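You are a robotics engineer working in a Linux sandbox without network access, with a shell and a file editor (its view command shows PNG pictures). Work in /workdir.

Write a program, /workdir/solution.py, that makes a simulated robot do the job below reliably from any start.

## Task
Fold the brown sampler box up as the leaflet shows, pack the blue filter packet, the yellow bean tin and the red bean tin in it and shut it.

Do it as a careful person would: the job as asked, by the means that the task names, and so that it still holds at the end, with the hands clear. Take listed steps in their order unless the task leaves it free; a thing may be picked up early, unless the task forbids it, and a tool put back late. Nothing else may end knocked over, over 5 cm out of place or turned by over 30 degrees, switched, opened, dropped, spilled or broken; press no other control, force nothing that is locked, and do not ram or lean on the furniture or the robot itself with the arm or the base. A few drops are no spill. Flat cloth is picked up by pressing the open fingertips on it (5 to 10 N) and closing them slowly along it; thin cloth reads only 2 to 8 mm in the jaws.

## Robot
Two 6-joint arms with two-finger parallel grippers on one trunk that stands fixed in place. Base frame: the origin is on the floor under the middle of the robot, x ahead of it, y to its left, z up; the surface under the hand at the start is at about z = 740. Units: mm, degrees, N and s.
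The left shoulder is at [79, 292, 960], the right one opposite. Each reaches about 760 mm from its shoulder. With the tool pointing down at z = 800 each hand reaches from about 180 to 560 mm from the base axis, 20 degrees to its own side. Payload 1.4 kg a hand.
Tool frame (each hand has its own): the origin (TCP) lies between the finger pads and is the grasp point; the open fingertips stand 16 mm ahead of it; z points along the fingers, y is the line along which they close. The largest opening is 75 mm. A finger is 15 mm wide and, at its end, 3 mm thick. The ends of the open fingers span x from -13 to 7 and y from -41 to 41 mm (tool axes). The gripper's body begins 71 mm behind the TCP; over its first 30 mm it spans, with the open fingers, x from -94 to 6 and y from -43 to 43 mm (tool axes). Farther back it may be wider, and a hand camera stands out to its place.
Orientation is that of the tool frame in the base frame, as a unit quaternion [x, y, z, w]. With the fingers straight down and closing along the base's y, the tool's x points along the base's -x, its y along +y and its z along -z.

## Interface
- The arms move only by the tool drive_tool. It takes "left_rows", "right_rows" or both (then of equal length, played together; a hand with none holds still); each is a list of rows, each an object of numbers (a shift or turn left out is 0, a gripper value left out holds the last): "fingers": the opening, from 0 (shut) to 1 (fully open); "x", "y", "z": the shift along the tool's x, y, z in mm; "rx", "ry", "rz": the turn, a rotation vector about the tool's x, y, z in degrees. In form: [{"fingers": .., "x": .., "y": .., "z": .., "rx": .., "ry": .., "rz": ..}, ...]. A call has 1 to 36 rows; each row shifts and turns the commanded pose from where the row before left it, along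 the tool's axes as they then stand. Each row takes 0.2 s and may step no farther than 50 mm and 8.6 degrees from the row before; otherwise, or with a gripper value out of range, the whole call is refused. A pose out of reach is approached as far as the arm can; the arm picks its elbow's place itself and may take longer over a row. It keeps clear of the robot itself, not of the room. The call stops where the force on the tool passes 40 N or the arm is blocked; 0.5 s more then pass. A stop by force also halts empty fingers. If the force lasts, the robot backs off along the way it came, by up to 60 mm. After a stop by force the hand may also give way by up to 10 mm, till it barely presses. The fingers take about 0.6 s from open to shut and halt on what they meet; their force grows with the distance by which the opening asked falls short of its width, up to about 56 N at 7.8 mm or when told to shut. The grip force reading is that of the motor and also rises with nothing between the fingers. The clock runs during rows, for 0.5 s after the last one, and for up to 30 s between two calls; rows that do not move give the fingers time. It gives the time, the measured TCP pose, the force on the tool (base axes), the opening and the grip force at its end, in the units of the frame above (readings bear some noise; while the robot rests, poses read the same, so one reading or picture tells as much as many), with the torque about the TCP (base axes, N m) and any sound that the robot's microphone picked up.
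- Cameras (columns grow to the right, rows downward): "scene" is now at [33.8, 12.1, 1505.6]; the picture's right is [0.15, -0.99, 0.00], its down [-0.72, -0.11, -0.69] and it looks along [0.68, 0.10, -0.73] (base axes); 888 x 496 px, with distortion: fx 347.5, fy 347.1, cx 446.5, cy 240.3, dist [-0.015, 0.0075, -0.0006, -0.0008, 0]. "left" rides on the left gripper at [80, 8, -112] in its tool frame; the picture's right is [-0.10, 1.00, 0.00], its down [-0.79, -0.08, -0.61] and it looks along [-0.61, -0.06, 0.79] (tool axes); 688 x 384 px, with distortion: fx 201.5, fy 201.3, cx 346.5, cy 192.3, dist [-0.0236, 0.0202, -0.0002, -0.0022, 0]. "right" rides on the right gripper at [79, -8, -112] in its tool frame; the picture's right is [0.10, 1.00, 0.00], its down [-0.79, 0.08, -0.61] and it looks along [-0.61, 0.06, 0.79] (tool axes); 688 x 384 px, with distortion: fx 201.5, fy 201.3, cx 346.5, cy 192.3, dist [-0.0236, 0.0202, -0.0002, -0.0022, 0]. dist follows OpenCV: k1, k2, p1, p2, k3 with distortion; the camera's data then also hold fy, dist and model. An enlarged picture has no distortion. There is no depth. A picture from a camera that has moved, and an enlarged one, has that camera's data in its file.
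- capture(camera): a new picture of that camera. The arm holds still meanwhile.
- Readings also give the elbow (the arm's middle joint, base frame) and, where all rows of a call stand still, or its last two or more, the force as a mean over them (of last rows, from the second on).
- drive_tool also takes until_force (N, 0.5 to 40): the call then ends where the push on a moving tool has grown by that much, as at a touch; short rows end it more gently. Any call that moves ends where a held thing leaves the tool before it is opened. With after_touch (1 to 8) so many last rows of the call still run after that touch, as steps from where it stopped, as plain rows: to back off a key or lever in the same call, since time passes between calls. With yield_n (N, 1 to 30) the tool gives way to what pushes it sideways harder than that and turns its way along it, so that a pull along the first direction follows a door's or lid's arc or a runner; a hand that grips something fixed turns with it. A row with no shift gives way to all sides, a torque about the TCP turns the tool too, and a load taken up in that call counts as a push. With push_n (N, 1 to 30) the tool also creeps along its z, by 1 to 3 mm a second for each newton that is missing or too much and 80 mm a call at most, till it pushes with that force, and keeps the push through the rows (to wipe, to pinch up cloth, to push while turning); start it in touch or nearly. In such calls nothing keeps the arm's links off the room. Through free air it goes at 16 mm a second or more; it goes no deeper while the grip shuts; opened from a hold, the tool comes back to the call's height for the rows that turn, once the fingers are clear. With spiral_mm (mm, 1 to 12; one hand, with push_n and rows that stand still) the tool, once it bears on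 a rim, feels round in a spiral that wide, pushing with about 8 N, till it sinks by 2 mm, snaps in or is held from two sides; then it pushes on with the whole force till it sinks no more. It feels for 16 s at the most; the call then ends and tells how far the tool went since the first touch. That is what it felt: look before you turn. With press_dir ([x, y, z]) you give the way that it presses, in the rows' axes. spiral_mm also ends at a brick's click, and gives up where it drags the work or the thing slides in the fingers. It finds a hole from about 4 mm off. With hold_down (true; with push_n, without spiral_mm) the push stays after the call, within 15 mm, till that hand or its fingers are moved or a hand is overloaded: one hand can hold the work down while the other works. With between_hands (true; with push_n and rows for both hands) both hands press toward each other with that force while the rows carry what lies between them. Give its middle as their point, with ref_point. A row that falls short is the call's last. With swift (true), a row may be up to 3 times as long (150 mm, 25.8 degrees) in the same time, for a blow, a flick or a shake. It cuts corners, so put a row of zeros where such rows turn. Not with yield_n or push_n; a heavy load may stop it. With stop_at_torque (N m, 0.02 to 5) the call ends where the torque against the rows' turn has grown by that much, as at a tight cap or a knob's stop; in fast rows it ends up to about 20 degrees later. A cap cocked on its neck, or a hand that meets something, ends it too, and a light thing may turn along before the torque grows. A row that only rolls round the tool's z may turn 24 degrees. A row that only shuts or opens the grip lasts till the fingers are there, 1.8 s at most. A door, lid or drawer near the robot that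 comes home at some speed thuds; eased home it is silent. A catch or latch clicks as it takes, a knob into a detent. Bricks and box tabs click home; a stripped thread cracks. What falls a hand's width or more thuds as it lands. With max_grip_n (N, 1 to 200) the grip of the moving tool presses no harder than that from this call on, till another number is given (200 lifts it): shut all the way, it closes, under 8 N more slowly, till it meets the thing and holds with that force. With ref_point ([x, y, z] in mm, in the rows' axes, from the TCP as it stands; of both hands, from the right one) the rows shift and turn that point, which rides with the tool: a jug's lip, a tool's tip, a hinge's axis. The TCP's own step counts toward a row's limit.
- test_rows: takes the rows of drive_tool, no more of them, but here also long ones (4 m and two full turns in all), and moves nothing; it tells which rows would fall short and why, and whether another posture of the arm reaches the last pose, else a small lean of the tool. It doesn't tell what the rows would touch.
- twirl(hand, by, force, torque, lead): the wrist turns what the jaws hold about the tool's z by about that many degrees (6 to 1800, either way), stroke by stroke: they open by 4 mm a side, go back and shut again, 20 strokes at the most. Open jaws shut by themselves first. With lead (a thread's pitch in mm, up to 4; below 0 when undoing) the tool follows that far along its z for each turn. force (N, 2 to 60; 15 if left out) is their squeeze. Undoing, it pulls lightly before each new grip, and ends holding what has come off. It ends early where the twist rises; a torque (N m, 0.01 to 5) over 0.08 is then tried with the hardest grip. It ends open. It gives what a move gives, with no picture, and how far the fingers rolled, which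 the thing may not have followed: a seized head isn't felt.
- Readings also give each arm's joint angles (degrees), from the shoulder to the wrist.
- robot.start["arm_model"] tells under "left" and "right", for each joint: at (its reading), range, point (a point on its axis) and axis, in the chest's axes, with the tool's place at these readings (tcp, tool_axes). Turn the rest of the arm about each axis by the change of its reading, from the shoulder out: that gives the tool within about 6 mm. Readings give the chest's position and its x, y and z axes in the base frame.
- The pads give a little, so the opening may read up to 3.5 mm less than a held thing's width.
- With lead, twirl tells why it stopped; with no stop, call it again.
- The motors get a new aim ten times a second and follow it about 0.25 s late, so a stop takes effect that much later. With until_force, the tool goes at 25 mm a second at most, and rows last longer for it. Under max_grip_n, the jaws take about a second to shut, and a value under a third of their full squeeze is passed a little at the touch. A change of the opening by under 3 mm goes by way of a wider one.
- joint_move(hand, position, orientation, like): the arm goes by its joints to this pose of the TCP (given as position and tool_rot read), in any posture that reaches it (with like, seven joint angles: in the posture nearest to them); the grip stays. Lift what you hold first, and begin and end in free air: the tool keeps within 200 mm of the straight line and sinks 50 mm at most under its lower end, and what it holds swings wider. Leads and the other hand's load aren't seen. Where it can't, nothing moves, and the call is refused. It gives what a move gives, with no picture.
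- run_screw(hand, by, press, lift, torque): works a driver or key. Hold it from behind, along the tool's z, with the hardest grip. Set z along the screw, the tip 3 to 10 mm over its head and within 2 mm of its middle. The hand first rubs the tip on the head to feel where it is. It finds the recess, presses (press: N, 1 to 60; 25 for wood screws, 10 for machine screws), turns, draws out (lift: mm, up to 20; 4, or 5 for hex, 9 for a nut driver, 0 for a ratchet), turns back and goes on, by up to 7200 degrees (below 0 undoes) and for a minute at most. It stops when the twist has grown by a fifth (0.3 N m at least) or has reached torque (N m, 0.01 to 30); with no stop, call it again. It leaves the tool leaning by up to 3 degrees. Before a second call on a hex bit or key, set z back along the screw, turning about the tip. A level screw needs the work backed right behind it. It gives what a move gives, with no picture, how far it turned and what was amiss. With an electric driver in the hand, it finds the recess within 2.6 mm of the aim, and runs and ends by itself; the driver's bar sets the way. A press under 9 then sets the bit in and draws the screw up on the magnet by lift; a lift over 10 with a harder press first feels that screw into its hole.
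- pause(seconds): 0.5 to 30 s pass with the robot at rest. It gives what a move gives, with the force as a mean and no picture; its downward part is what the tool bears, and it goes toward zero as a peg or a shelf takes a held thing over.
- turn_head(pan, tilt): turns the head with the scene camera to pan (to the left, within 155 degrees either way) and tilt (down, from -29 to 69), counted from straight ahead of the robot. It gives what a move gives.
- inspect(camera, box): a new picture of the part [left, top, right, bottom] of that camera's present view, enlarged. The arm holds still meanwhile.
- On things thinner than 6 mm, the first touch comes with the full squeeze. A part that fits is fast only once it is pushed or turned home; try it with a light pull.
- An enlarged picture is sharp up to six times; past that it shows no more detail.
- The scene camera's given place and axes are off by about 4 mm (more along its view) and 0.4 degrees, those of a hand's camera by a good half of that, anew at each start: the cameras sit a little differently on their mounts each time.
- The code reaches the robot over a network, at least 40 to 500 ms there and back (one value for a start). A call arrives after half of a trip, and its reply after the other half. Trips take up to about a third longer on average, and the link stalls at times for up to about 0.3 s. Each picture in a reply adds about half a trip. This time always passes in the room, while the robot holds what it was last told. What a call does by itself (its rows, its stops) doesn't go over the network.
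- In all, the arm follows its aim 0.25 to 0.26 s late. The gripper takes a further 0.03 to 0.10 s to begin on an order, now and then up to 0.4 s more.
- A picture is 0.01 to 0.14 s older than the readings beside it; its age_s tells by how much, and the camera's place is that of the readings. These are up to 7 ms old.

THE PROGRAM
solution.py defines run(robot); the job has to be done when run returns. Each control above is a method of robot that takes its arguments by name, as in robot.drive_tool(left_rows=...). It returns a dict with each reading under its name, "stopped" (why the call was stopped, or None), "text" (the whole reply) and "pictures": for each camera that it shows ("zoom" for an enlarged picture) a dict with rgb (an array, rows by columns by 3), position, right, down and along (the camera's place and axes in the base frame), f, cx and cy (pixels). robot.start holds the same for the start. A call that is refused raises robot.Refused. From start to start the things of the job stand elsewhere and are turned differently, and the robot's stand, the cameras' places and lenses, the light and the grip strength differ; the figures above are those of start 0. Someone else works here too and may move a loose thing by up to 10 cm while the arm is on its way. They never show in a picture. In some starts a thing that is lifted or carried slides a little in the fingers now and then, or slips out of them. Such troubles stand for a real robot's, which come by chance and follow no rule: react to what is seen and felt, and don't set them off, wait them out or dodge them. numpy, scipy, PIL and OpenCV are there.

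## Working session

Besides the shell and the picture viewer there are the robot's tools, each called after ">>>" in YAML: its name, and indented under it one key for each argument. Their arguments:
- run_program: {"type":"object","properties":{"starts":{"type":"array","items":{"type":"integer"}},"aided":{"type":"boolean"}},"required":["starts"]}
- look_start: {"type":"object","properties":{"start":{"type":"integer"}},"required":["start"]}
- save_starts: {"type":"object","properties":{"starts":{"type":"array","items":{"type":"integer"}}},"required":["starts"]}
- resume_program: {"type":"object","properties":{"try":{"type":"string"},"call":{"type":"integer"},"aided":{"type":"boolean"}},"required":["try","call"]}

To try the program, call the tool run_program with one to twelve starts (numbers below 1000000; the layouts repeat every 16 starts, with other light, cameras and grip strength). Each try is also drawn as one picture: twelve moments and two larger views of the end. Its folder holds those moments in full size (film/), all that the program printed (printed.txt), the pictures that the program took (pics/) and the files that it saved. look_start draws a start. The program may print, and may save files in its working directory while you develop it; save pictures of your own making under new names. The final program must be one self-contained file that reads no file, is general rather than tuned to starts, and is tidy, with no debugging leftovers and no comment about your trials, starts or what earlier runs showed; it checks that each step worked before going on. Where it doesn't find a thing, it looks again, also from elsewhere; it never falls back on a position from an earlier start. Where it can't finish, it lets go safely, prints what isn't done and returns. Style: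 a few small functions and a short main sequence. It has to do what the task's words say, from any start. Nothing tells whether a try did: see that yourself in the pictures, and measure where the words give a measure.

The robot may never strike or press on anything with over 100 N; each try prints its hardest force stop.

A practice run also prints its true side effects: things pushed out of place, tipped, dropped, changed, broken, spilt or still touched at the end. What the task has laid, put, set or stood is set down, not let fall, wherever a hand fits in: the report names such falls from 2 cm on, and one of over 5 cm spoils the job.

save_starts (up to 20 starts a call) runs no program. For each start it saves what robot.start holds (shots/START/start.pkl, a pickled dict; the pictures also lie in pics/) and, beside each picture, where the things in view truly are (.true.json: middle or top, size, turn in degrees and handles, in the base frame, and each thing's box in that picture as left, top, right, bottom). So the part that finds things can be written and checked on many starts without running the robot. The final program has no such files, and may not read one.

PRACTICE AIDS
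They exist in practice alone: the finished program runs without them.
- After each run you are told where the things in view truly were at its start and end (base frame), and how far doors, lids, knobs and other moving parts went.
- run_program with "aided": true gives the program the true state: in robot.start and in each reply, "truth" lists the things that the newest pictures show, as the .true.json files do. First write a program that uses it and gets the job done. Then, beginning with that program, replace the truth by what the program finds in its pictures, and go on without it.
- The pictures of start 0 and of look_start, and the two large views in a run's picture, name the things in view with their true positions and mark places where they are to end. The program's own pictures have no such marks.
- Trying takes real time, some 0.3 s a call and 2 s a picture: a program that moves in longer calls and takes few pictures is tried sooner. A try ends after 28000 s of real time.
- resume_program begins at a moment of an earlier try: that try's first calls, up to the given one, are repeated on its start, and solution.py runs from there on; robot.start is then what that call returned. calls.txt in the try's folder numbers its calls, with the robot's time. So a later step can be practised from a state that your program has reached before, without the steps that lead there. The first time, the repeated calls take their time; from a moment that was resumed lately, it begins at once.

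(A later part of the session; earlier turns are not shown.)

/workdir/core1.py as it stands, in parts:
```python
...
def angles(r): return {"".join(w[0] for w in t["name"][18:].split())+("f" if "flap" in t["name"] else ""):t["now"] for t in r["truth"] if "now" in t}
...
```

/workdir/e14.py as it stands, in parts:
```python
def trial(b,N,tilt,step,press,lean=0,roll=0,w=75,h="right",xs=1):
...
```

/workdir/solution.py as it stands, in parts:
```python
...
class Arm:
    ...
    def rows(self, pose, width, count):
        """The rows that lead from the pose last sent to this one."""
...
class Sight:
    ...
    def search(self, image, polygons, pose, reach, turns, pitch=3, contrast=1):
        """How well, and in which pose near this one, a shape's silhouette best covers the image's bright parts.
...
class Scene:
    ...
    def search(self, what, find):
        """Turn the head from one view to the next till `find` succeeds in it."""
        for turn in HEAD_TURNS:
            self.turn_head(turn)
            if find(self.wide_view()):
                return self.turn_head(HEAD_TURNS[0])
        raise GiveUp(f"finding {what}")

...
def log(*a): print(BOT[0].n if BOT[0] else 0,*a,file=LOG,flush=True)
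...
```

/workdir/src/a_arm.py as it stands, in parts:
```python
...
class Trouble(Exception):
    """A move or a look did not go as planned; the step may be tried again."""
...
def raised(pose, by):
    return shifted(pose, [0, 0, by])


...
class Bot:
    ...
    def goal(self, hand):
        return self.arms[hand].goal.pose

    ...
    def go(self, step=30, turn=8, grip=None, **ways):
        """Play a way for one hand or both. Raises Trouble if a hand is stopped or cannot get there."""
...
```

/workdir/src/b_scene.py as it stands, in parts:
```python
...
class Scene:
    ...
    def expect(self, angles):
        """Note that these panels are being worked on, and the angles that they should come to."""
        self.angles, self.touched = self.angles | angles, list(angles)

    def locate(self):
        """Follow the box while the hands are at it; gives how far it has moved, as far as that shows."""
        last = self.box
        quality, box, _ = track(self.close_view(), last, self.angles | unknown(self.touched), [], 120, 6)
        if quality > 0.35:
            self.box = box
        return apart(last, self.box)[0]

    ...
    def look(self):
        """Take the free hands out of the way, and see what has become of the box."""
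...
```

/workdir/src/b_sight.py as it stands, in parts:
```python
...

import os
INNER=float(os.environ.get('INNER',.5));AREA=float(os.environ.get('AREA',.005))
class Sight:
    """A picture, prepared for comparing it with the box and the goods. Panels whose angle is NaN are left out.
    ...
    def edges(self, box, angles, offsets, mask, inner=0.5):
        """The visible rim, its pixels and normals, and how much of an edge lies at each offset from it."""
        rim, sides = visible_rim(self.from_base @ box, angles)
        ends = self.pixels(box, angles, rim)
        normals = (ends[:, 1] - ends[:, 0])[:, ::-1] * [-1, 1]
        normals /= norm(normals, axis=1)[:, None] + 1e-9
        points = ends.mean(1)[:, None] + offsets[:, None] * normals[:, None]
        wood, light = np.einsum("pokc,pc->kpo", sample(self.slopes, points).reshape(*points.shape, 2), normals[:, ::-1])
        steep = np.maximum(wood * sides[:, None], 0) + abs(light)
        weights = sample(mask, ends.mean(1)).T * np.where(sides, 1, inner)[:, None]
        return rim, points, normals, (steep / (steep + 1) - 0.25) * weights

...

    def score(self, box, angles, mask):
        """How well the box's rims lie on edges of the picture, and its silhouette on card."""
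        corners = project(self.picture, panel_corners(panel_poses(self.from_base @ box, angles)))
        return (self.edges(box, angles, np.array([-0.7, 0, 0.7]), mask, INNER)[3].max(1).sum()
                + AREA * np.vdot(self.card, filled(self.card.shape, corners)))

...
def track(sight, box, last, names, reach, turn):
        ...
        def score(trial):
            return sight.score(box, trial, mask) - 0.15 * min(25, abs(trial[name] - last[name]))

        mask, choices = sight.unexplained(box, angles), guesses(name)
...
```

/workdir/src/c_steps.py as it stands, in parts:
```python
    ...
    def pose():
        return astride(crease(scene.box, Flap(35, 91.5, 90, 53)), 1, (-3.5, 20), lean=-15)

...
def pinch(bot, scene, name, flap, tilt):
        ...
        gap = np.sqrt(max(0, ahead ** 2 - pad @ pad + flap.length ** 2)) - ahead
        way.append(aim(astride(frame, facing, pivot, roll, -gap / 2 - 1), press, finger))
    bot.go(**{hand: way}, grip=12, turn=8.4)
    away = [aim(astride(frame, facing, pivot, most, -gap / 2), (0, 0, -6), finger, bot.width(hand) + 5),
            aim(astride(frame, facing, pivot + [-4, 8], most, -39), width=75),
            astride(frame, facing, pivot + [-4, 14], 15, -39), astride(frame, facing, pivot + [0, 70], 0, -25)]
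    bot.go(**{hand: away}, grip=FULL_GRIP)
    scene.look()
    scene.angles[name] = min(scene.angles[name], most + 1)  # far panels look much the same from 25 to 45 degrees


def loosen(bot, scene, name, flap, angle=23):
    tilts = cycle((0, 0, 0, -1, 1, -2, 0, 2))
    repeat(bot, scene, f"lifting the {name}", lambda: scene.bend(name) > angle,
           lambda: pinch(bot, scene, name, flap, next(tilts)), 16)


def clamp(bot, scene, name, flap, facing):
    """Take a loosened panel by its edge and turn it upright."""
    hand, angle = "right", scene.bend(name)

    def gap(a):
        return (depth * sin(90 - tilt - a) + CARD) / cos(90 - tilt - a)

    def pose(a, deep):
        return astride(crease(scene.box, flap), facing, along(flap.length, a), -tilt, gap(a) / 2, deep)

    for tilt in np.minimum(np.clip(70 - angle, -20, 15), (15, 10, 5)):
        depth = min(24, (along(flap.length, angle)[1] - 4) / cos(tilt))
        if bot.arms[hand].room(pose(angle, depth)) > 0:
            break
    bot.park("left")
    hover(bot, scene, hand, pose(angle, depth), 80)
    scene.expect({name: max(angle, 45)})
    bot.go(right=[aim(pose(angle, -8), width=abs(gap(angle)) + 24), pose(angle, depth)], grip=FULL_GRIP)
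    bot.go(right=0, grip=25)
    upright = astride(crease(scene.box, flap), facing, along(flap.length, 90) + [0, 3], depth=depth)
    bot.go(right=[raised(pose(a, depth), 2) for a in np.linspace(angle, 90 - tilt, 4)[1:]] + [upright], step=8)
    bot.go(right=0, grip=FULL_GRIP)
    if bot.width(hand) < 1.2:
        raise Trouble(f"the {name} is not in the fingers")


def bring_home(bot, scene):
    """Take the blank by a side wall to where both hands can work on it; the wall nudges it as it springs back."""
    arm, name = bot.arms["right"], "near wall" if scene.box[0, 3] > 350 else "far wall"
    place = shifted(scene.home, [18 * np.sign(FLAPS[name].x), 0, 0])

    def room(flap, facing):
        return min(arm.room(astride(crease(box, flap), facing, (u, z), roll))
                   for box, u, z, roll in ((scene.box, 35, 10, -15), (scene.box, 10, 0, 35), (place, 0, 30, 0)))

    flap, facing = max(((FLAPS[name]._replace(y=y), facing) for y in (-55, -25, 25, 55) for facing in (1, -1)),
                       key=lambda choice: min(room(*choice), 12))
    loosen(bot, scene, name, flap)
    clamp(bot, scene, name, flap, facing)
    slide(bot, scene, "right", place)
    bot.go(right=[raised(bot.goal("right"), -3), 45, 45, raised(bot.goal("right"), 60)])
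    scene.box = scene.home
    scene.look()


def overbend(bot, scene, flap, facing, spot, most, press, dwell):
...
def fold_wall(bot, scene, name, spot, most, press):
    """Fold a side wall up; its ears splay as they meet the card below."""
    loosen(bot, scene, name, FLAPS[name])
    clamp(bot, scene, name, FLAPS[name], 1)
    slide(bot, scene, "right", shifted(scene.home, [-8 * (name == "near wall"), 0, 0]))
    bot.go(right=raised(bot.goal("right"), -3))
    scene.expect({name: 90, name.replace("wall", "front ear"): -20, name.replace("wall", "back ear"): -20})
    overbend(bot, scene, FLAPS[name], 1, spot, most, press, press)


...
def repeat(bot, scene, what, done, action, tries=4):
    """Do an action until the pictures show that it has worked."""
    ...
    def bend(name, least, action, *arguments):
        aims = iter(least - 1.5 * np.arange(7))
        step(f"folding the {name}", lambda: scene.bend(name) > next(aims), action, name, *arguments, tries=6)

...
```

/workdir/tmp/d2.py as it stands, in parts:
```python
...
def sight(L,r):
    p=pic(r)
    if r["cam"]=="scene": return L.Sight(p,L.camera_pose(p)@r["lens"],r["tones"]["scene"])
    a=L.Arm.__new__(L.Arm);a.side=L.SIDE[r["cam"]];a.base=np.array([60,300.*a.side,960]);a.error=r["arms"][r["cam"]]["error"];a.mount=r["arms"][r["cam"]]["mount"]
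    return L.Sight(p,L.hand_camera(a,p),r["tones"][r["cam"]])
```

```bash
cd /workdir; python3 - <<'EOF'
p="src/b_sight.py";s=open(p).read()
s=s.replace("import os\nINNER=float(os.environ.get('INNER',.5));AREA=float(os.environ.get('AREA',.005))\n","")
s=s.replace("+ AREA * np.vdot","+ 0.015 * np.vdot").replace("mask, INNER)","mask, inner)").replace("def score(self, box, angles, mask):","def score(self, box, angles, mask, inner):")
s=s.replace('''how much of an edge lies at each offset from it."""''','''how much of an edge lies at each offset from it.

        Where a panel's cut side shows, the rim between that side and its face counts `inner` times.
        """''')
s=s.replace('''            return sight.score(box, trial, mask) - 0.15 * min(25, abs(trial[name] - last[name]))
''','''            inner = 0 if name in ("far wall", "far wing") else 0.5  # their two rims may lie on the same edge
            return sight.score(box, trial, mask, inner) - 0.15 * min(25, abs(trial[name] - last[name]))
''')
open(p,"w").write(s)
p="src/c_steps.py";s=open(p).read()
s=s.replace('''    scene.angles[name] = min(scene.angles[name], most + 1)  # far panels look much the same from 25 to 45 degrees
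''','''    if "far" in name:  # it looks much the same from 20 to 45 degrees
        scene.angles[name] = min(scene.angles[name], 20 if angle < 3 else max(29, angle))
''')
s=s.replace('''    tilts = cycle((0, 0, 0, -1, 1, -2, 0, 2))
    repeat(bot, scene, f"lifting the {name}", lambda: scene.bend(name) > angle,
''','''    """Pinch a panel till it stands at this angle; one that is hardly higher at the outset has slipped from a clamp."""
    tilts, aims = cycle((0, 0, 0, -1, 1, -2, 0, 2)), iter([angle + 10])
    repeat(bot, scene, f"lifting the {name}", lambda: scene.bend(name) > next(aims, angle),
''')
s=s.replace('''    scene.expect({name: max(angle, 45)})
''','''    scene.expect({name: angle + 10})
''')
s=s.replace('''        raise Trouble(f"the {name} is not in the fingers")


def bring_home''','''        raise Trouble(f"the {name} is not in the fingers")
    slip = bot.pose(hand)[2, 3] - upright[2, 3] - 1
    if slip > 0:
        bot.go(right=raised(upright, 1.3 * slip))


def bring_home''')
s=s.replace('''    scene.box = scene.home
    scene.look()
''','''    scene.box = scene.home
    scene.expect({name: 47})
    scene.look()
''')
s=s.replace('''    bot.go(right=raised(bot.goal("right"), -3))
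    scene.expect({name: 90, name.replace("wall", "front ear"): -20, name.replace("wall", "back ear"): -20})
''','''    bot.go(right=raised(bot.goal("right"), -3))
    scene.expect({name: 90, name.replace("wall", "front ear"): -20, name.replace("wall", "back ear"): -20})
    scene.locate()
''')
open(p,"w").write(s)
EOF
for s in 35 36 34 40 42; do echo "== $s"; awk '/STEP locking the front wall 0/{f=1} /STEP locking the front wall 1|STEP folding the near back/{exit} f' runs/054_start$s/log.txt | grep -E "raise_front|start_top|close_front|PEEK|TEXT|SEE" | sed -E 's/ +/ /g; s/^[0-9]+ //; s/ l tip//; s/ g [0-9.]+//' | awk '/PEEK/{printf " %s\n",$0; n=1; next} {if(NR>1&&!n) printf "\n"; printf "%s",$0; n=0}' | sed 's/PEEK//' | head -9 | cut -c1-170; echo; done
```

```text
== 35
.raise_front:4 [ -0. 169.6 36.8] e [-0. 2.2 -4.2] 1.0 F [ 0 1 -4] w 0.3
.raise_front:8 [ 0. 146.3 55.7] e [0. 1.2 0.2] 0.5 F [0 0 0] w 20.0
.start_top:2 [-0.8 96.6 53.3] e [-0.8 1.3 0.1] 0.5 F [-3 3 2] w 19.8  nw=92 fw=87 F=88 T=11 I=25
.start_top:3 [ 0.6 88. 49.3] e [0.6 0.2 1.7] 0.5 F [ 1 7 13] w 20.5  nw=92 fw=86 F=91 T=39 I=34
.close_front:5 [ 0.8 85.2 43.9] e [ 0.8 -1.3 4.4] 1.1 F [-1 6 18] w 20.7  nw=92 fw=86 F=91 T=67 I=36
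.close_front:6 [-0.5 75.4 22.1] e [-0.5 0.1 1.8] 0.5 F [-3 4 4] w 37.8  nw=91 fw=89 F=88 T=90 I=48
.close_front:8 [ 0.1 85.4 17.1] e [ 0.1 -2.6 2.8] 0.7 F [ 3 -1 4] w 13.3  nw=91 fw=88 F=90 T=72 I=100
.close_front:12 [ 0.2 88.5 17. ] e [0.2 0.5 2.8] 0.1 F [0 0 4] w 8.3  nw=91 fw=88 F=90 T=68 I=112
.close_front:15 [ 0.8 87.9 15.1] e [ 0.8 -0.1 3.8] 0.2 F [0 1 8] w 9.6  nw=91 fw=89 F=90 T=78 I=102

== 36
.raise_front:4 [ -1.2 175.9 43.5] e [-1.2 2. -3.7] 0.8 F [ 2 1 -4] w 0.0
.raise_front:8 [ -0.3 150.9 63.8] e [-0.3 1.5 -0.3] 0.8 F [2 1 0] w 20.1
.start_top:2 [-0.4 98.7 52.7] e [-0.4 3.4 -1.2] 0.3 F [-2 3 1] w 19.9  nw=92 fw=92 F=88 T=14 I=16
.start_top:3 [ 0.4 89.1 49.3] e [0.4 1.3 1.1] 0.3 F [-1 9 14] w 20.4  nw=92 fw=92 F=91 T=48 I=17
.close_front:5 [ 1.2 85.6 42.9] e [ 1.2 -0.9 2.9] 1.0 F [ 1 2 15] w 20.7  nw=91 fw=92 F=91 T=87 I=18
.close_front:6 [-0.4 75.4 22. ] e [-0.4 0. 1.1] 0.6 F [-3 5 4] w 37.5  nw=91 fw=91 F=88 T=98 I=39
.close_front:8 [-0.2 87.5 17. ] e [-0.2 -0.5 2.2] 0.3 F [-4 2 4] w 9.0  nw=91 fw=91 F=90 T=70 I=110
.close_front:12 [ 1. 88.5 15.2] e [1. 0.5 0.4] 0.2 F [ 0 -1 1] w 8.4  nw=91 fw=91 F=90 T=66 I=114
.close_front:15 [ 1.6 87.7 15.5] e [ 1.6 -0.3 3.6] 0.3 F [ 0 0 10] w 9.4  nw=91 fw=91 F=90 T=75 I=105

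== 34
.raise_front:4 [ -0.8 176.2 43.3] e [-0.8 3.4 -3.8] 1.0 F [ 1 0 -5] w 0.0
.raise_front:8 [ 0.3 148.9 63.4] e [ 0.3 0.2 -0.2] 0.5 F [1 1 2] w 19.9
.start_top:2 [-0.8 96.8 53.2] e [-0.8 1.5 -0.8] 0.4 F [-3 3 2] w 19.8  nw=87 fw=86 F=88 T=14 I=17
.start_top:3 [ 0.8 88.6 50.9] e [0.8 0.8 2.5] 0.6 F [ 1 9 14] w 20.5  nw=87 fw=86 F=91 T=38 I=20
.close_front:5 [ 0.7 86. 45.8] e [ 0.7 -0.5 5.6] 1.2 F [-1 6 18] w 20.9  nw=87 fw=86 F=91 T=69 I=20
.close_front:6 [ 0.9 74.9 21.6] e [ 0.9 -0.4 0.4] 0.2 F [-3 4 3] w 37.4  nw=89 fw=89 F=89 T=92 I=45
.close_front:8 [ 0.6 84.8 17.5] e [ 0.6 -3.2 2.4] 1.1 F [ 3 -1 3] w 13.1  nw=89 fw=88 F=90 T=71 I=102
.close_front:12 [ 0.5 87.4 17. ] e [ 0.5 -0.6 1.9] 0.4 F [-1 1 3] w 8.5  nw=88 fw=88 F=90 T=71 I=109
.close_front:15 [ 2.6 85.6 19.8] e [ 2.6 -2.4 7.7] 0.9 F [ 3 -2 14] w 8.5  nw=88 fw=88 F=90 T=71 I=109

== 40
.raise_front:4 [ -1.5 175.8 44.8] e [-1.5 2.6 -4.3] 0.9 F [ 0 2 -3] w 0.0
.raise_front:8 [ 0.9 150.6 65.5] e [ 0.9 1.7 -0.3] 0.7 F [-1 1 2] w 19.6
.start_top:2 [-1.1 96.8 52.4] e [-1.1 1.5 -2.3] 0.5 F [-2 2 3] w 20.0  nw=88 fw=89 F=90 T=8 I=21
.start_top:3 [ 0.8 91.4 51.3] e [0.8 3.6 2.3] 0.5 F [ 1 13 17] w 20.2  nw=88 fw=88 F=91 T=36 I=23
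.close_front:5 [ 0.5 88.7 46.5] e [0.5 2.2 5.6] 1.9 F [-2 11 21] w 20.7  nw=88 fw=88 F=91 T=74 I=19
TEXT ['stopped in row 9 (left hand): the force on the tool passed its limit at 40 N (the readings are from after the stop); the commanded pose is now the measured one']
.close_front:6 [ 0.5 99.2 54.6] e [0. 0. 0.] 0.0 F [ 1 7 19] w 39.3  nw=89 fw=89 F=91 T=84 I=20
SEE F=51 T=34 I=32 nw=91 nfe=87 nbe=-27 fw=92 ffe=84 fbe=-36 | q 0.62 true | [ 407.5 -101.2] -1 moved [-0.4 -1. 0.1] err [-0.5 -0.1 -0.2]

== 42
.raise_front:4 [ -0.5 175.6 45.9] e [-0.5 2.7 -4.2] 0.9 F [-1 3 -2] w 0.3
.raise_front:8 [ -0.1 149.2 65.9] e [-0.1 0.5 -0.7] 0.7 F [-1 0 2] w 19.8
.start_top:2 [-0.4 97.1 53.9] e [-0.4 1.8 -1.3] 0.5 F [-3 4 2] w 19.9  nw=88 fw=85 F=90 T=14 I=17
.start_top:3 [ 0.5 89.7 49.3] e [ 0.5 1.9 -0.1] 0.4 F [ 0 10 15] w 20.5  nw=87 fw=85 F=92 T=66 I=18
.close_front:5 [ 1.6 89.4 48.2] e [1.6 2.9 6.9] 1.5 F [ 1 19 25] w 20.4  nw=86 fw=85 F=92 T=70 I=12
TEXT ['stopped in row 3 (left hand): the force on the tool passed its limit at 43 N (the readings are from after the stop); the commanded pose is now the measured one']
.close_front:6 [-2.5 85.6 48.8] e [0. 0. 0.] 0.0 F [0 2 4] w 23.7  nw=86 fw=85 F=89 T=45 I=14
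SEE F=51 T=22 I=31 nw=88 nfe=86 nbe=-18 fw=86 ffe=87 fbe=-6 | q 0.74 true | [ 355.3 -119.1] 1 moved [-1. 0.5 0.2] err [ 0.9 -1.4 0.6]
```

```bash
cd /workdir; for r in 052 053; do grep -A3 "^def over_front" $(ls -d runs/${r}_start* | head -1)/solution.py | tail -2; grep -A4 "^def start_top" $(ls -d runs/${r}_start* | head -1)/solution.py | tail -3; done; cat > tmp/front.py <<'EOF'
import re,glob,sys,numpy as np
def f(s): return np.array(s.split(),float)
for run in sys.argv[1:]:
  for d in sorted(glob.glob("runs/%s_start*"%run),key=lambda d:int(d.split("start")[1])):
    L=open(d+"/log.txt").read().split("\n");rows=[];cur=None
    for i,l in enumerate(L):
        if "STEP" in l:
            cur=None
            if "front wall" in l: cur=[d[5:8]+"/"+d.split("start")[1]+"."+re.search(r"wall (\d)",l)[1]];rows.append(cur)
        if cur is None: continue
        m=re.search(r"\.(\w+):(\d+) l tip \[(.*?)\] e \[(.*?)\].*F \[(.*?)\] w ([\d.]+)",l)
        if m:
            p,e,F=f(m[3]),f(m[4]),f(m[5]);pk=[x for x in L[i+1:i+3] if "PEEK" in x];A=dict(re.findall(r"(\w+)=(-?\d+)",pk[0])) if pk else {}
            if m[1]=="roll_front" and p[2]<8 and F[2]>5: cur.append("o%.1f"%p[2])
            if m[1] in("start_top","close_front","raise_front_again"):
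                n=len([c for c in cur if "/" in c[1:] and c[0]!="0"])
                cur.append(("%s/%s"%(A.get("T"),A.get("I")))+("(y%.0f z%.0f F%d,%d)"%(p[1],p[2],F[1],F[2]) if p[2]>40 and p[1]<93 else "w%.1f"%float(m[6]) if float(m[6])<14 else ""))
        if "click" in l: cur.append("C"*l.count("click"))
        if "TROUBLE" in l: cur.append("!")
    for r in rows[:int(__import__("os").environ.get("N",1))]: print(*r)
EOF
python3 tmp/front.py 052 053 054
```

```text
    return raised(crease(scene.box, FRONT), offset * min(1, 0.35 + tilt / 50))

052/0.0 o-2.1
052/1.0 o-5.0
052/2.0 o-2.0
052/3.0 o-3.7
052/6.0 o-6.4 CC
052/8.0 o-2.5
052/9.0 o0.6 CC
052/10.0 o-1.7
052/11.0 CC
052/12.0 o-2.4 CC
052/14.0 o-1.4
053/16.0 o-2.8 !
053/17.0 o-5.1
053/18.0 o6.1 o3.8
053/21.0 !
053/22.0 !
053/24.0
053/25.0 o0.1 o1.9 !
053/29.0 o-5.0
053/30.0 o-4.9 o7.1 o-0.3 !
053/31.0 !
054/34.0 o-3.0 14/17 38/20(y89 z51 F9,14) 69/20(y86 z46 F6,18) 92/45 71/102w13.1 71/109w8.5 71/109w8.5 71/109w8.5 49/68
054/35.0 o-5.3 11/25 39/34(y88 z49 F7,13) 67/36(y85 z44 F6,18) 90/48 72/100w13.3 68/112w8.3 78/102w9.6 CC 82/99w9.5 81/98(y92 z93 F1,-2)
054/36.0 o-3.8 14/16 48/17(y89 z49 F9,14) 87/18(y86 z43 F2,15) 98/39 70/110w9.0 66/114w8.4 75/105w9.4 CC 82/98w9.4 81/98(y91 z94 F1,-1)
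054/37.0 o-3.8 11/20 36/26(y88 z51 F7,15) 67/26(y85 z44 F7,17) 88/48 74/96 71/109w8.6 80/100w9.7 CC 81/99w9.8 80/99
054/40.0 o-1.4 8/21 36/23(y91 z51 F13,17) 74/19(y89 z46 F11,21) 84/20 !
054/41.0 o1.9 11/23 50/25(y90 z52 F9,13) 77/26(y87 z47 F6,17) 96/39 71/102w12.8 66/114w8.3 CC 80/100w9.6 80/99(y92 z93 F-1,-2)
054/42.0 o-0.1 14/17 66/18(y90 z49 F10,15) 70/12(y89 z48 F19,25) 45/14(y86 z49 F2,4) !
054/47.0 o-4.4 17/15 45/17(y89 z50 F8,13) 90/17(y87 z41 F1,12) 98/36 78/101w10.5 79/102w8.4 CC 80/100w9.5 80/99(y91 z92 F0,-3)
```

```bash
cd /workdir; grep -A3 "^def over_front" runs/053_start16/solution.py | tail -3; for s in 16 17 18 21 22 24 25 29 30 31; do echo -n "$s: "; awk '/STEP locking the front wall 0/{f=1} /STEP locking the front wall 1|STEP folding the near back/{exit} f' runs/053_start$s/log.txt | grep -v -E "press_on|let_go|travel|withdraw" | sed -E 's/ +/ /g; s/^[0-9]+ //' | python3 -c "
import sys,re,numpy as np
o=[]
for l in sys.stdin:
    m=re.search(r'\.(\w+):(\d+) l tip \[(.*?)\] e \[(.*?)\].*F \[(.*?)\] w ([\d.]+)',l)
    if m:
        p,e,F=[np.array(m[i].split(),float) for i in (3,4,5)]
        if p[2]<8 and F[2]>3: o.append('o%.1f'%p[2])
        elif 40<p[2]<60 and p[1]<93: o.append('(y%.0f z%.0f F%d,%d)'%(p[1],p[2],F[1],F[2]))
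        elif float(m[6])<14 and p[1]<95: o.append('w%s'%m[6])
    elif 'T=' in l: o.append('/'.join(re.findall(r' [TI]=(\d+)',l)))
    elif 'TROUBLE' in l: o.append('!')
    elif 'heard' in l: o.append('C')
print(*o)"; done | cut -c1-250; awk '/STEP locking the front wall 0/{f=1} /STEP locking the front wall 2/{exit} f' runs/054_start34/log.txt | grep -A30 "close_front:12" | grep -v -E "press_on|let_go|travel|withdraw" | cut -c1-140
```

```text
    """The front wall's crease, corrected by the height that was felt with a steeply tilted hand."""
    return raised(crease(scene.box, FRONT), offset * min(1, 0.35 + tilt / 50))

16: o-3.2 o-2.8 19/46 73/52 (y70 z57 F-11,8) 77/51 (y70 z55 F-3,22) 84/47 98/55 w12.2 97/63 ! 6/25
17: o-5.1 11/49 7/39 (y86 z54 F7,8) 14/50 (y85 z47 F1,12) 36/64 79/63 92/60 85/80 79/88 80/88 80/88 80/88 50/50 50/50
18: o-2.4 o-1.7 13/39 (y80 z42 F0,6) 18/80 (y88 z45 F-2,12) 12/109 (y85 z44 F6,24) 9/112 12/135 w13.8 45/126 w8.4 56/124 w9.6 57/121 o6.1 58/121 o3.8 60/120 32/78 32/78
21: o-4.1 o-4.1 17/49 (y81 z42 F1,6) 20/80 (y86 z45 F0,16) 13/107 (y83 z45 F4,22) 15/106 (y69 z40 F3,23) 129 w12.9 40/129 ! 30/108
22: o-6.1 o-5.9 o-6.4 17/35 38/20 (y78 z59 F7,25) 40/20 (y77 z58 F14,35) 48/20 40/20 ! 5/18
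24: o-1.5 o-1.1 17/34 (y79 z47 F0,6) 25/62 (y86 z42 F-7,4) 19/106 23/117 20/132 42/127 w8.3 57/122 w8.3 58/122 w8.3 59/121 w8.3 59/120 33/83 33/77
25: o0.1 17/36 10/23 (y88 z57 F7,8) 18/29 (y86 z51 F0,12) 51/32 97/33 98/46 93/68 90/73 90/73 90/73 90/73 o1.9 89/71 ! (y87 z55 F1,-2) 5/17
29: o-5.2 o-5.0 17/35 10/23 (y89 z53 F10,11) 20/27 (y87 z47 F2,13) 61/29 98/33 98/48 94/67 93/68 93/68 93/68 93/69 55/38 55/38
30: o-5.0 o-4.9 o-4.9 16/43 9/29 (y88 z52 F8,10) 19/36 (y86 z46 F1,12) 58/40 88/46 97/51 90/73 88/76 88/76 88/76 o7.1 87/77 o-0.3 86/71 ! (y87 z53 F-3,-1) C 6/24
31: o-1.9 o-1.4 13/41 79/22 97/22 (y71 z58 F2,24) 97/34 99/52 w12.4 98/61 ! 3/23
371    .close_front:12 l tip [ 0.5 87.4 17. ] e [ 0.5 -0.6  1.9] 0.4 F [-1  1  3] w 8.5 g 39.7
372     PEEK nw=88 fw=88 F=90 T=71 I=109
373    .close_front:15 l tip [ 2.6 85.6 19.8] e [ 2.6 -2.4  7.7] 0.9 F [ 3 -2 14] w 8.5 g 40.3
374     PEEK nw=88 fw=88 F=90 T=71 I=109
375    .close_front:15 l tip [ 1.5 87.4 18. ] e [ 1.5 -0.6  9. ] 0.4 F [-1  0 28] w 8.5 g 40.0
376     PEEK nw=88 fw=88 F=90 T=71 I=109
377   TEXT ["left hand out of reach, approached as far as the arm can: row 1 (row 1: the arm can't take that pose from this posture; short b
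378    .close_front:16 l tip [-11.9 100.6  71.5] e [-11.9   9.6 -23.5] 0.4 F [ 1 -1 -2] w 27.5 g 0.2
379     PEEK nw=88 fw=88 F=74 T=49 I=68
382   SEE F=51 T=48 I=63 nw=87 nfe=87 nbe=-13 fw=86 ffe=89 fbe=-9 | q 0.85 true F 51 T 48 I 62 | [383.5 -90.7] -1 moved [-0.3  0.3  0.1] err
382 STEP locking the front wall 1 t 658 real 1103 cpu 61
384   LOC q 0.84 moved 0.1 err [ 0.6 -1.   0.1]
385    .roll_front:8 l tip [  1.1 212.6   7.7] e [ 1.1 -1.   0.4] 0.3 F [-1  0  0] w 0.0 g 44.4
386    .roll_front:9 l tip [  0.4 214.1  -0.4] e [0.4 0.5 0.3] 0.3 F [-2 -1  2] w 0.0 g 44.7
387    .roll_front:9 l tip [  0.5 213.7  -2.3] e [0.5 0.1 0.4] 0.3 F [0 0 1] w 0.0 g 44.6
388    .roll_front:9 l tip [  0.5 213.   -2.7] e [ 0.5 -0.5  2. ] 0.4 F [-2  0  5] w 0.0 g 44.9
389    .raise_front_again:4 l tip [ 0.2 84.7 58.7] e [ 0.2 -0.5  1.4] 0.7 F [-1  3  1] w 26.1 g 0.2
390     PEEK nw=87 fw=86 F=86 T=49 I=62
391    .raise_front_again:5 l tip [-0.1 82.8 59.6] e [-0.1 -1.7  0.6] 0.7 F [-2  4  1] w 26.1 g 0.3
392     PEEK nw=87 fw=86 F=88 T=49 I=62
393    .close_front:5 l tip [ 0.7 83.9 55.1] e [ 0.7 -2.6 14.7] 3.6 F [-5 18 32] w 18.9 g 0.0
394     PEEK nw=87 fw=86 F=91 T=46 I=59
395   TEXT ['stopped in row 3 (left hand): the force on the tool passed its limit at 44 N (the readings are from after the stop); the comman
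395    .close_front:6 l tip [ 1.  79.3 61.6] e [0. 0. 0.] 0.0 F [-2 10 14] w 27.0 g 0.1
396     PEEK nw=87 fw=86 F=91 T=43 I=56
396 TROUBLE stopped in row 3 (left hand): the force on the tool passed its limit at 44 N (the readings are from after the stop); the command
403   SEE F=52 T=42 I=57 nw=87 nfe=87 nbe=-13 fw=86 ffe=89 fbe=-9 | q 0.80 true  | [383.1 -91.5] -0 moved [-3.4 -0.9  0. ] err [ 0.2 -0.9  0
```

```bash
cd /workdir; for s in 35 36 37 40 41 42 47; do echo "== $s"; grep -E -A1 "close_front:(12|15)" runs/054_start$s/log.txt | grep -v "^--" | sed -E 's/ +/ /g; s/^[0-9]+ //; s/.close_front:(..) l tip/\1/; s/PEEK nw=.*T=/T=/' | tr '\n' ' ' | cut -c1-330; echo; done; grep -n "grip" runs/054_start34/calls.txt | sed -n '1,3p' | cut -c1-200; grep -E "^37[0-9]" runs/054_start34/calls.txt | cut -c1-250
```

```text
== 35
12 [ 0.2 88.5 17. ] e [0.2 0.5 2.8] 0.1 F [0 0 4] w 8.3 g 57.1 T=68 I=112 15 [ 0.8 87.9 15.1] e [ 0.8 -0.1 3.8] 0.2 F [0 1 8] w 9.6 g 5.9 T=78 I=102 15 [ 1.4 88.8 6.9] e [ 1.4 0.8 -1.4] 0.2 F [ 0 1 13] w 9.5 g 11.3 T=82 I=99 

== 36
12 [ 1. 88.5 15.2] e [1. 0.5 0.4] 0.2 F [ 0 -1 1] w 8.4 g 54.2 T=66 I=114 15 [ 1.6 87.7 15.5] e [ 1.6 -0.3 3.6] 0.3 F [ 0 0 10] w 9.4 g 9.6 T=75 I=105 15 [ 0.9 87.8 5.9] e [ 0.9 -0.2 -2.9] 0.4 F [-1 0 13] w 9.4 g 11.4 T=82 I=98 

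== 37
12 [ 1.2 86.1 18.3] e [ 1.2 -1.9 3.5] 0.5 F [ 3 -3 5] w 8.6 g 55.0 T=71 I=109 15 [ 0.8 87.3 14.3] e [ 0.8 -0.7 2.5] 0.3 F [-2 2 9] w 9.7 g 5.3 T=80 I=100 15 [ 1.1 85.9 10.2] e [ 1.1 -2.1 1.4] 0.7 F [ 0 0 16] w 9.8 g 11.3 T=81 I=99 

== 40
12 [ 1.5 85.2 21. ] e [ 1.5 -2.8 5.4] 0.9 F [ 4 -4 6] w 8.5 g 53.2 T=70 I=111 15 [ 1.6 86.7 16.6] e [ 1.6 -1.3 4. ] 0.6 F [ 0 1 10] w 9.7 g 5.7 T=81 I=100 

== 41
12 [ 1.7 86.2 20.8] e [ 1.7 -1.8 4. ] 0.8 F [ 3 -3 4] w 8.3 g 56.8 T=66 I=114 15 [ 1.6 86.4 19.1] e [ 1.6 -1.6 5.2] 1.1 F [ 1 -1 11] w 9.6 g 7.0 T=80 I=100 

== 42
12 [ 0.5 88.9 17.1] e [0.5 0.9 0.9] 0.2 F [-2 3 2] w 8.4 g 57.2 T=72 I=108 15 [ 0.9 89.4 13.2] e [0.9 1.4 0. ] 0.3 F [-1 1 7] w 9.5 g 4.7 T=80 I=100 

== 47
12 [ 0.1 87.6 15.7] e [ 0.1 -0.4 1.1] 0.4 F [ 3 -2 3] w 8.4 g 53.7 T=79 I=102 15 [ 1. 85.7 17.3] e [ 1. -2.3 5.7] 0.7 F [ 0 -1 12] w 9.5 g 9.7 T=80 I=100 

370 648.0 s capture
371 649.5 s drive_tool
372 649.6 s capture
373 650.5 s drive_tool
374 650.6 s capture
375 651.7 s drive_tool
376 651.8 s capture
377 654.0 s drive_tool
378 655.0 s drive_tool
379 655.1 s capture
```

```bash
cd /workdir; cat > tmp/pinch.py <<'EOF'
import re,glob,sys,numpy as np
def f(s): return np.array(s.split(),float)
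run,name=sys.argv[1:3];key={"near wing":"nwi","far wing":"fwi","near wall":"nw","far wall":"fw","lid flap":"flap","inner wall":"I"}[name]
for d in sorted(glob.glob("runs/%s_start*"%run),key=lambda d:int(d.split("start")[1])):
    cur=None;rows=[]
    for l in open(d+"/log.txt"):
        if "STEP" in l:
            cur=None
            if "lifting the "+name in l: cur={"id":d.split("start")[1]+"."+l.split(name)[1].split()[0],"go":[]};rows.append(cur)
        if cur is None: continue
        m=re.search(r"\.pinch:(\d+) . tip \[(.*?)\] e \[(.*?)\] ([\d.]+) F \[(.*?)\] w ([\d.]+) g ([\d.]+)",l)
        if m: cur[m[1]]="x%.0f z%.1f e(%.0f,%.0f,%.0f) a%s F%d,%d w%s g%.0f"%(f(m[2])[0],f(m[2])[2],*f(m[3]),m[4],f(m[5])[0],f(m[5])[2],m[6],float(m[7]))
        if "stopped" in l and "TEXT" in l: cur["stop"]=re.search(r"row \d+",l)[0]
        if " SEE " in l: cur["res"]=(re.findall(r" %s=(-?\d+)"%key,l) or ["0"])[0]+" @%s"%re.search(r"\| \[(.*?)\] (-?\d+) moved \[(.*?)\]",l).group(1).split()[0]+" mv%.0f"%f(re.search(r"moved \[(.*?)\]",l)[1])[0];cur=None
    for r in rows:
        ks=sorted(k for k in r if k.isdigit())
        if len(sys.argv)<4 or r["id"].split(".")[0] in sys.argv[3:]: print(r["id"],"|".join(r[k] for k in ks[2:4]),r.get("stop",""),"->",r.get("res"))
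EOF
python3 tmp/pinch.py 054 "near wing"
```

```text
35.0 x-97 z0.6 e(0,0,0) a0.0 F-2,6 w72.0 g0 row 1 -> 0 @383.5 mv-0
35.1 x-97 z0.7 e(0,0,0) a0.0 F0,6 w71.4 g0 row 1 -> 0 @383.1 mv-0
35.2 x-97 z0.8 e(0,0,0) a0.0 F0,6 w71.2 g0 row 1 -> 0 @382.5 mv-0
35.3 x-99 z0.9 e(-2,0,-0) a0.7 F-1,18 w62.4 g8|x-92 z14.8 e(1,-1,-3) a0.5 F-1,15 w53.0 g0  -> 13 @380.9 mv-2
35.4 x-95 z0.7 e(-0,-0,-0) a0.2 F-3,19 w68.2 g10|x-86 z17.9 e(-2,-1,-1) a0.7 F-3,17 w54.8 g3  -> 26 @382.3 mv1
36.0 x-96 z-1.7 e(1,0,1) a0.3 F0,23 w66.1 g9|x-84 z11.4 e(5,0,-4) a1.1 F0,16 w45.1 g0  -> 0 @424.1 mv-3
36.1 x-96 z-2.3 e(0,-0,0) a0.6 F-6,23 w74.0 g14|x-80 z11.9 e(8,-0,-5) a1.2 F5,18 w45.7 g0  -> 0 @423.2 mv-1
36.2 x-95 z-2.4 e(2,-1,-0) a0.5 F-6,22 w71.3 g13|x-81 z12.7 e(5,-0,-4) a0.8 F2,17 w48.7 g0  -> 0 @421.9 mv-1
36.3 x-94 z-2.5 e(3,-1,1) a0.8 F-3,22 w68.2 g11|x-82 z12.5 e(4,-0,-4) a1.1 F-1,19 w48.7 g0  -> 0 @420.6 mv-1
36.4 x-92 z-1.6 e(4,-1,0) a1.0 F-1,18 w67.0 g8|x-82 z13.5 e(3,-0,-2) a0.8 F0,17 w53.6 g0  -> 7 @420. mv-1
36.5 x-92 z-2.1 e(4,-1,0) a0.8 F-2,20 w66.3 g14|x-84 z16.4 e(-2,-0,-1) a0.4 F-1,18 w54.8 g4  -> 24 @422.8 mv3
37.0 x-95 z-1.7 e(1,-0,0) a0.3 F-2,20 w65.5 g14|x-84 z10.3 e(4,-1,-5) a1.2 F-2,13 w43.6 g0  -> 8 @385.9 mv-2
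37.1 x-95 z-1.8 e(1,-1,-0) a0.4 F0,19 w65.8 g8|x-87 z15.5 e(-2,-1,-2) a0.4 F-2,16 w54.2 g2  -> 24 @385.8 mv-0
40.0 x-94 z-2.0 e(2,0,-0) a0.7 F-3,19 w70.3 g12|x-86 z14.8 e(-0,-0,-2) a0.4 F-3,16 w61.7 g6  -> 19 @421.5 mv0
40.1 x-93 z-1.4 e(1,-0,0) a0.5 F-3,23 w70.7 g10|x-83 z15.0 e(-4,-0,-2) a0.8 F-2,14 w53.7 g1  -> 31 @424.2 mv3
41.0 x-97 z-1.1 e(-1,-0,0) a0.4 F-2,24 w69.2 g9|x-90 z15.0 e(-0,-0,-2) a0.4 F-1,17 w59.1 g0  -> 19 @388. mv-1
41.1 x-95 z-0.8 e(-1,-0,-0) a0.2 F-1,20 w67.7 g9|x-86 z16.1 e(-4,-1,-1) a0.9 F-3,16 w54.4 g3  -> 28 @390.1 mv2
42.0 x-95 z-0.0 e(2,-0,0) a0.2 F-3,22 w65.5 g10|x-85 z14.9 e(3,-0,-2) a0.9 F0,20 w52.2 g0  -> 0 @366.7 mv-2
42.1 x-95 z-0.2 e(2,-0,0) a0.3 F0,18 w65.6 g13|x-82 z11.7 e(6,-0,-6) a1.5 F0,15 w41.1 g0  -> 0 @364.5 mv-2
42.2 x-96 z-0.3 e(1,-0,-0) a0.3 F0,17 w64.8 g9|x-84 z13.2 e(5,-0,-4) a1.4 F1,16 w47.2 g0  -> 0 @362.6 mv-2
42.3 x-99 z-0.2 e(-3,-0,-0) a0.6 F0,18 w61.3 g9|x-96 z14.5 e(-3,-1,-2) a0.6 F-3,15 w50.3 g0  -> 16 @361. mv-2
42.4 x-94 z-0.3 e(0,-0,0) a0.3 F-2,19 w63.9 g8|x-86 z17.2 e(-2,-0,-0) a0.5 F-2,19 w51.1 g3  -> 30 @360.9 mv0
47.0 x-96 z-1.9 e(1,0,0) a0.6 F-1,20 w73.1 g9|x-82 z10.4 e(5,-0,-7) a1.3 F-1,12 w46.6 g0  -> 0 @424.5 mv-1
47.1 x-95 z-1.9 e(1,1,0) a0.5 F-2,21 w70.1 g9|x-80 z8.4 e(6,-0,-8) a1.9 F-1,15 w39.1 g0  -> 0 @423. mv-2
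47.2 x-94 z-2.4 e(2,0,-0) a0.8 F-4,20 w67.7 g11|x-80 z10.2 e(6,1,-6) a1.7 F1,15 w46.3 g0  -> 6 @422.5 mv-0
47.3 x-93 z-2.2 e(3,0,0) a1.1 F-2,21 w67.5 g10|x-84 z15.3 e(-2,-0,-2) a0.2 F-2,18 w55.4 g4  -> 25 @423. mv1
```

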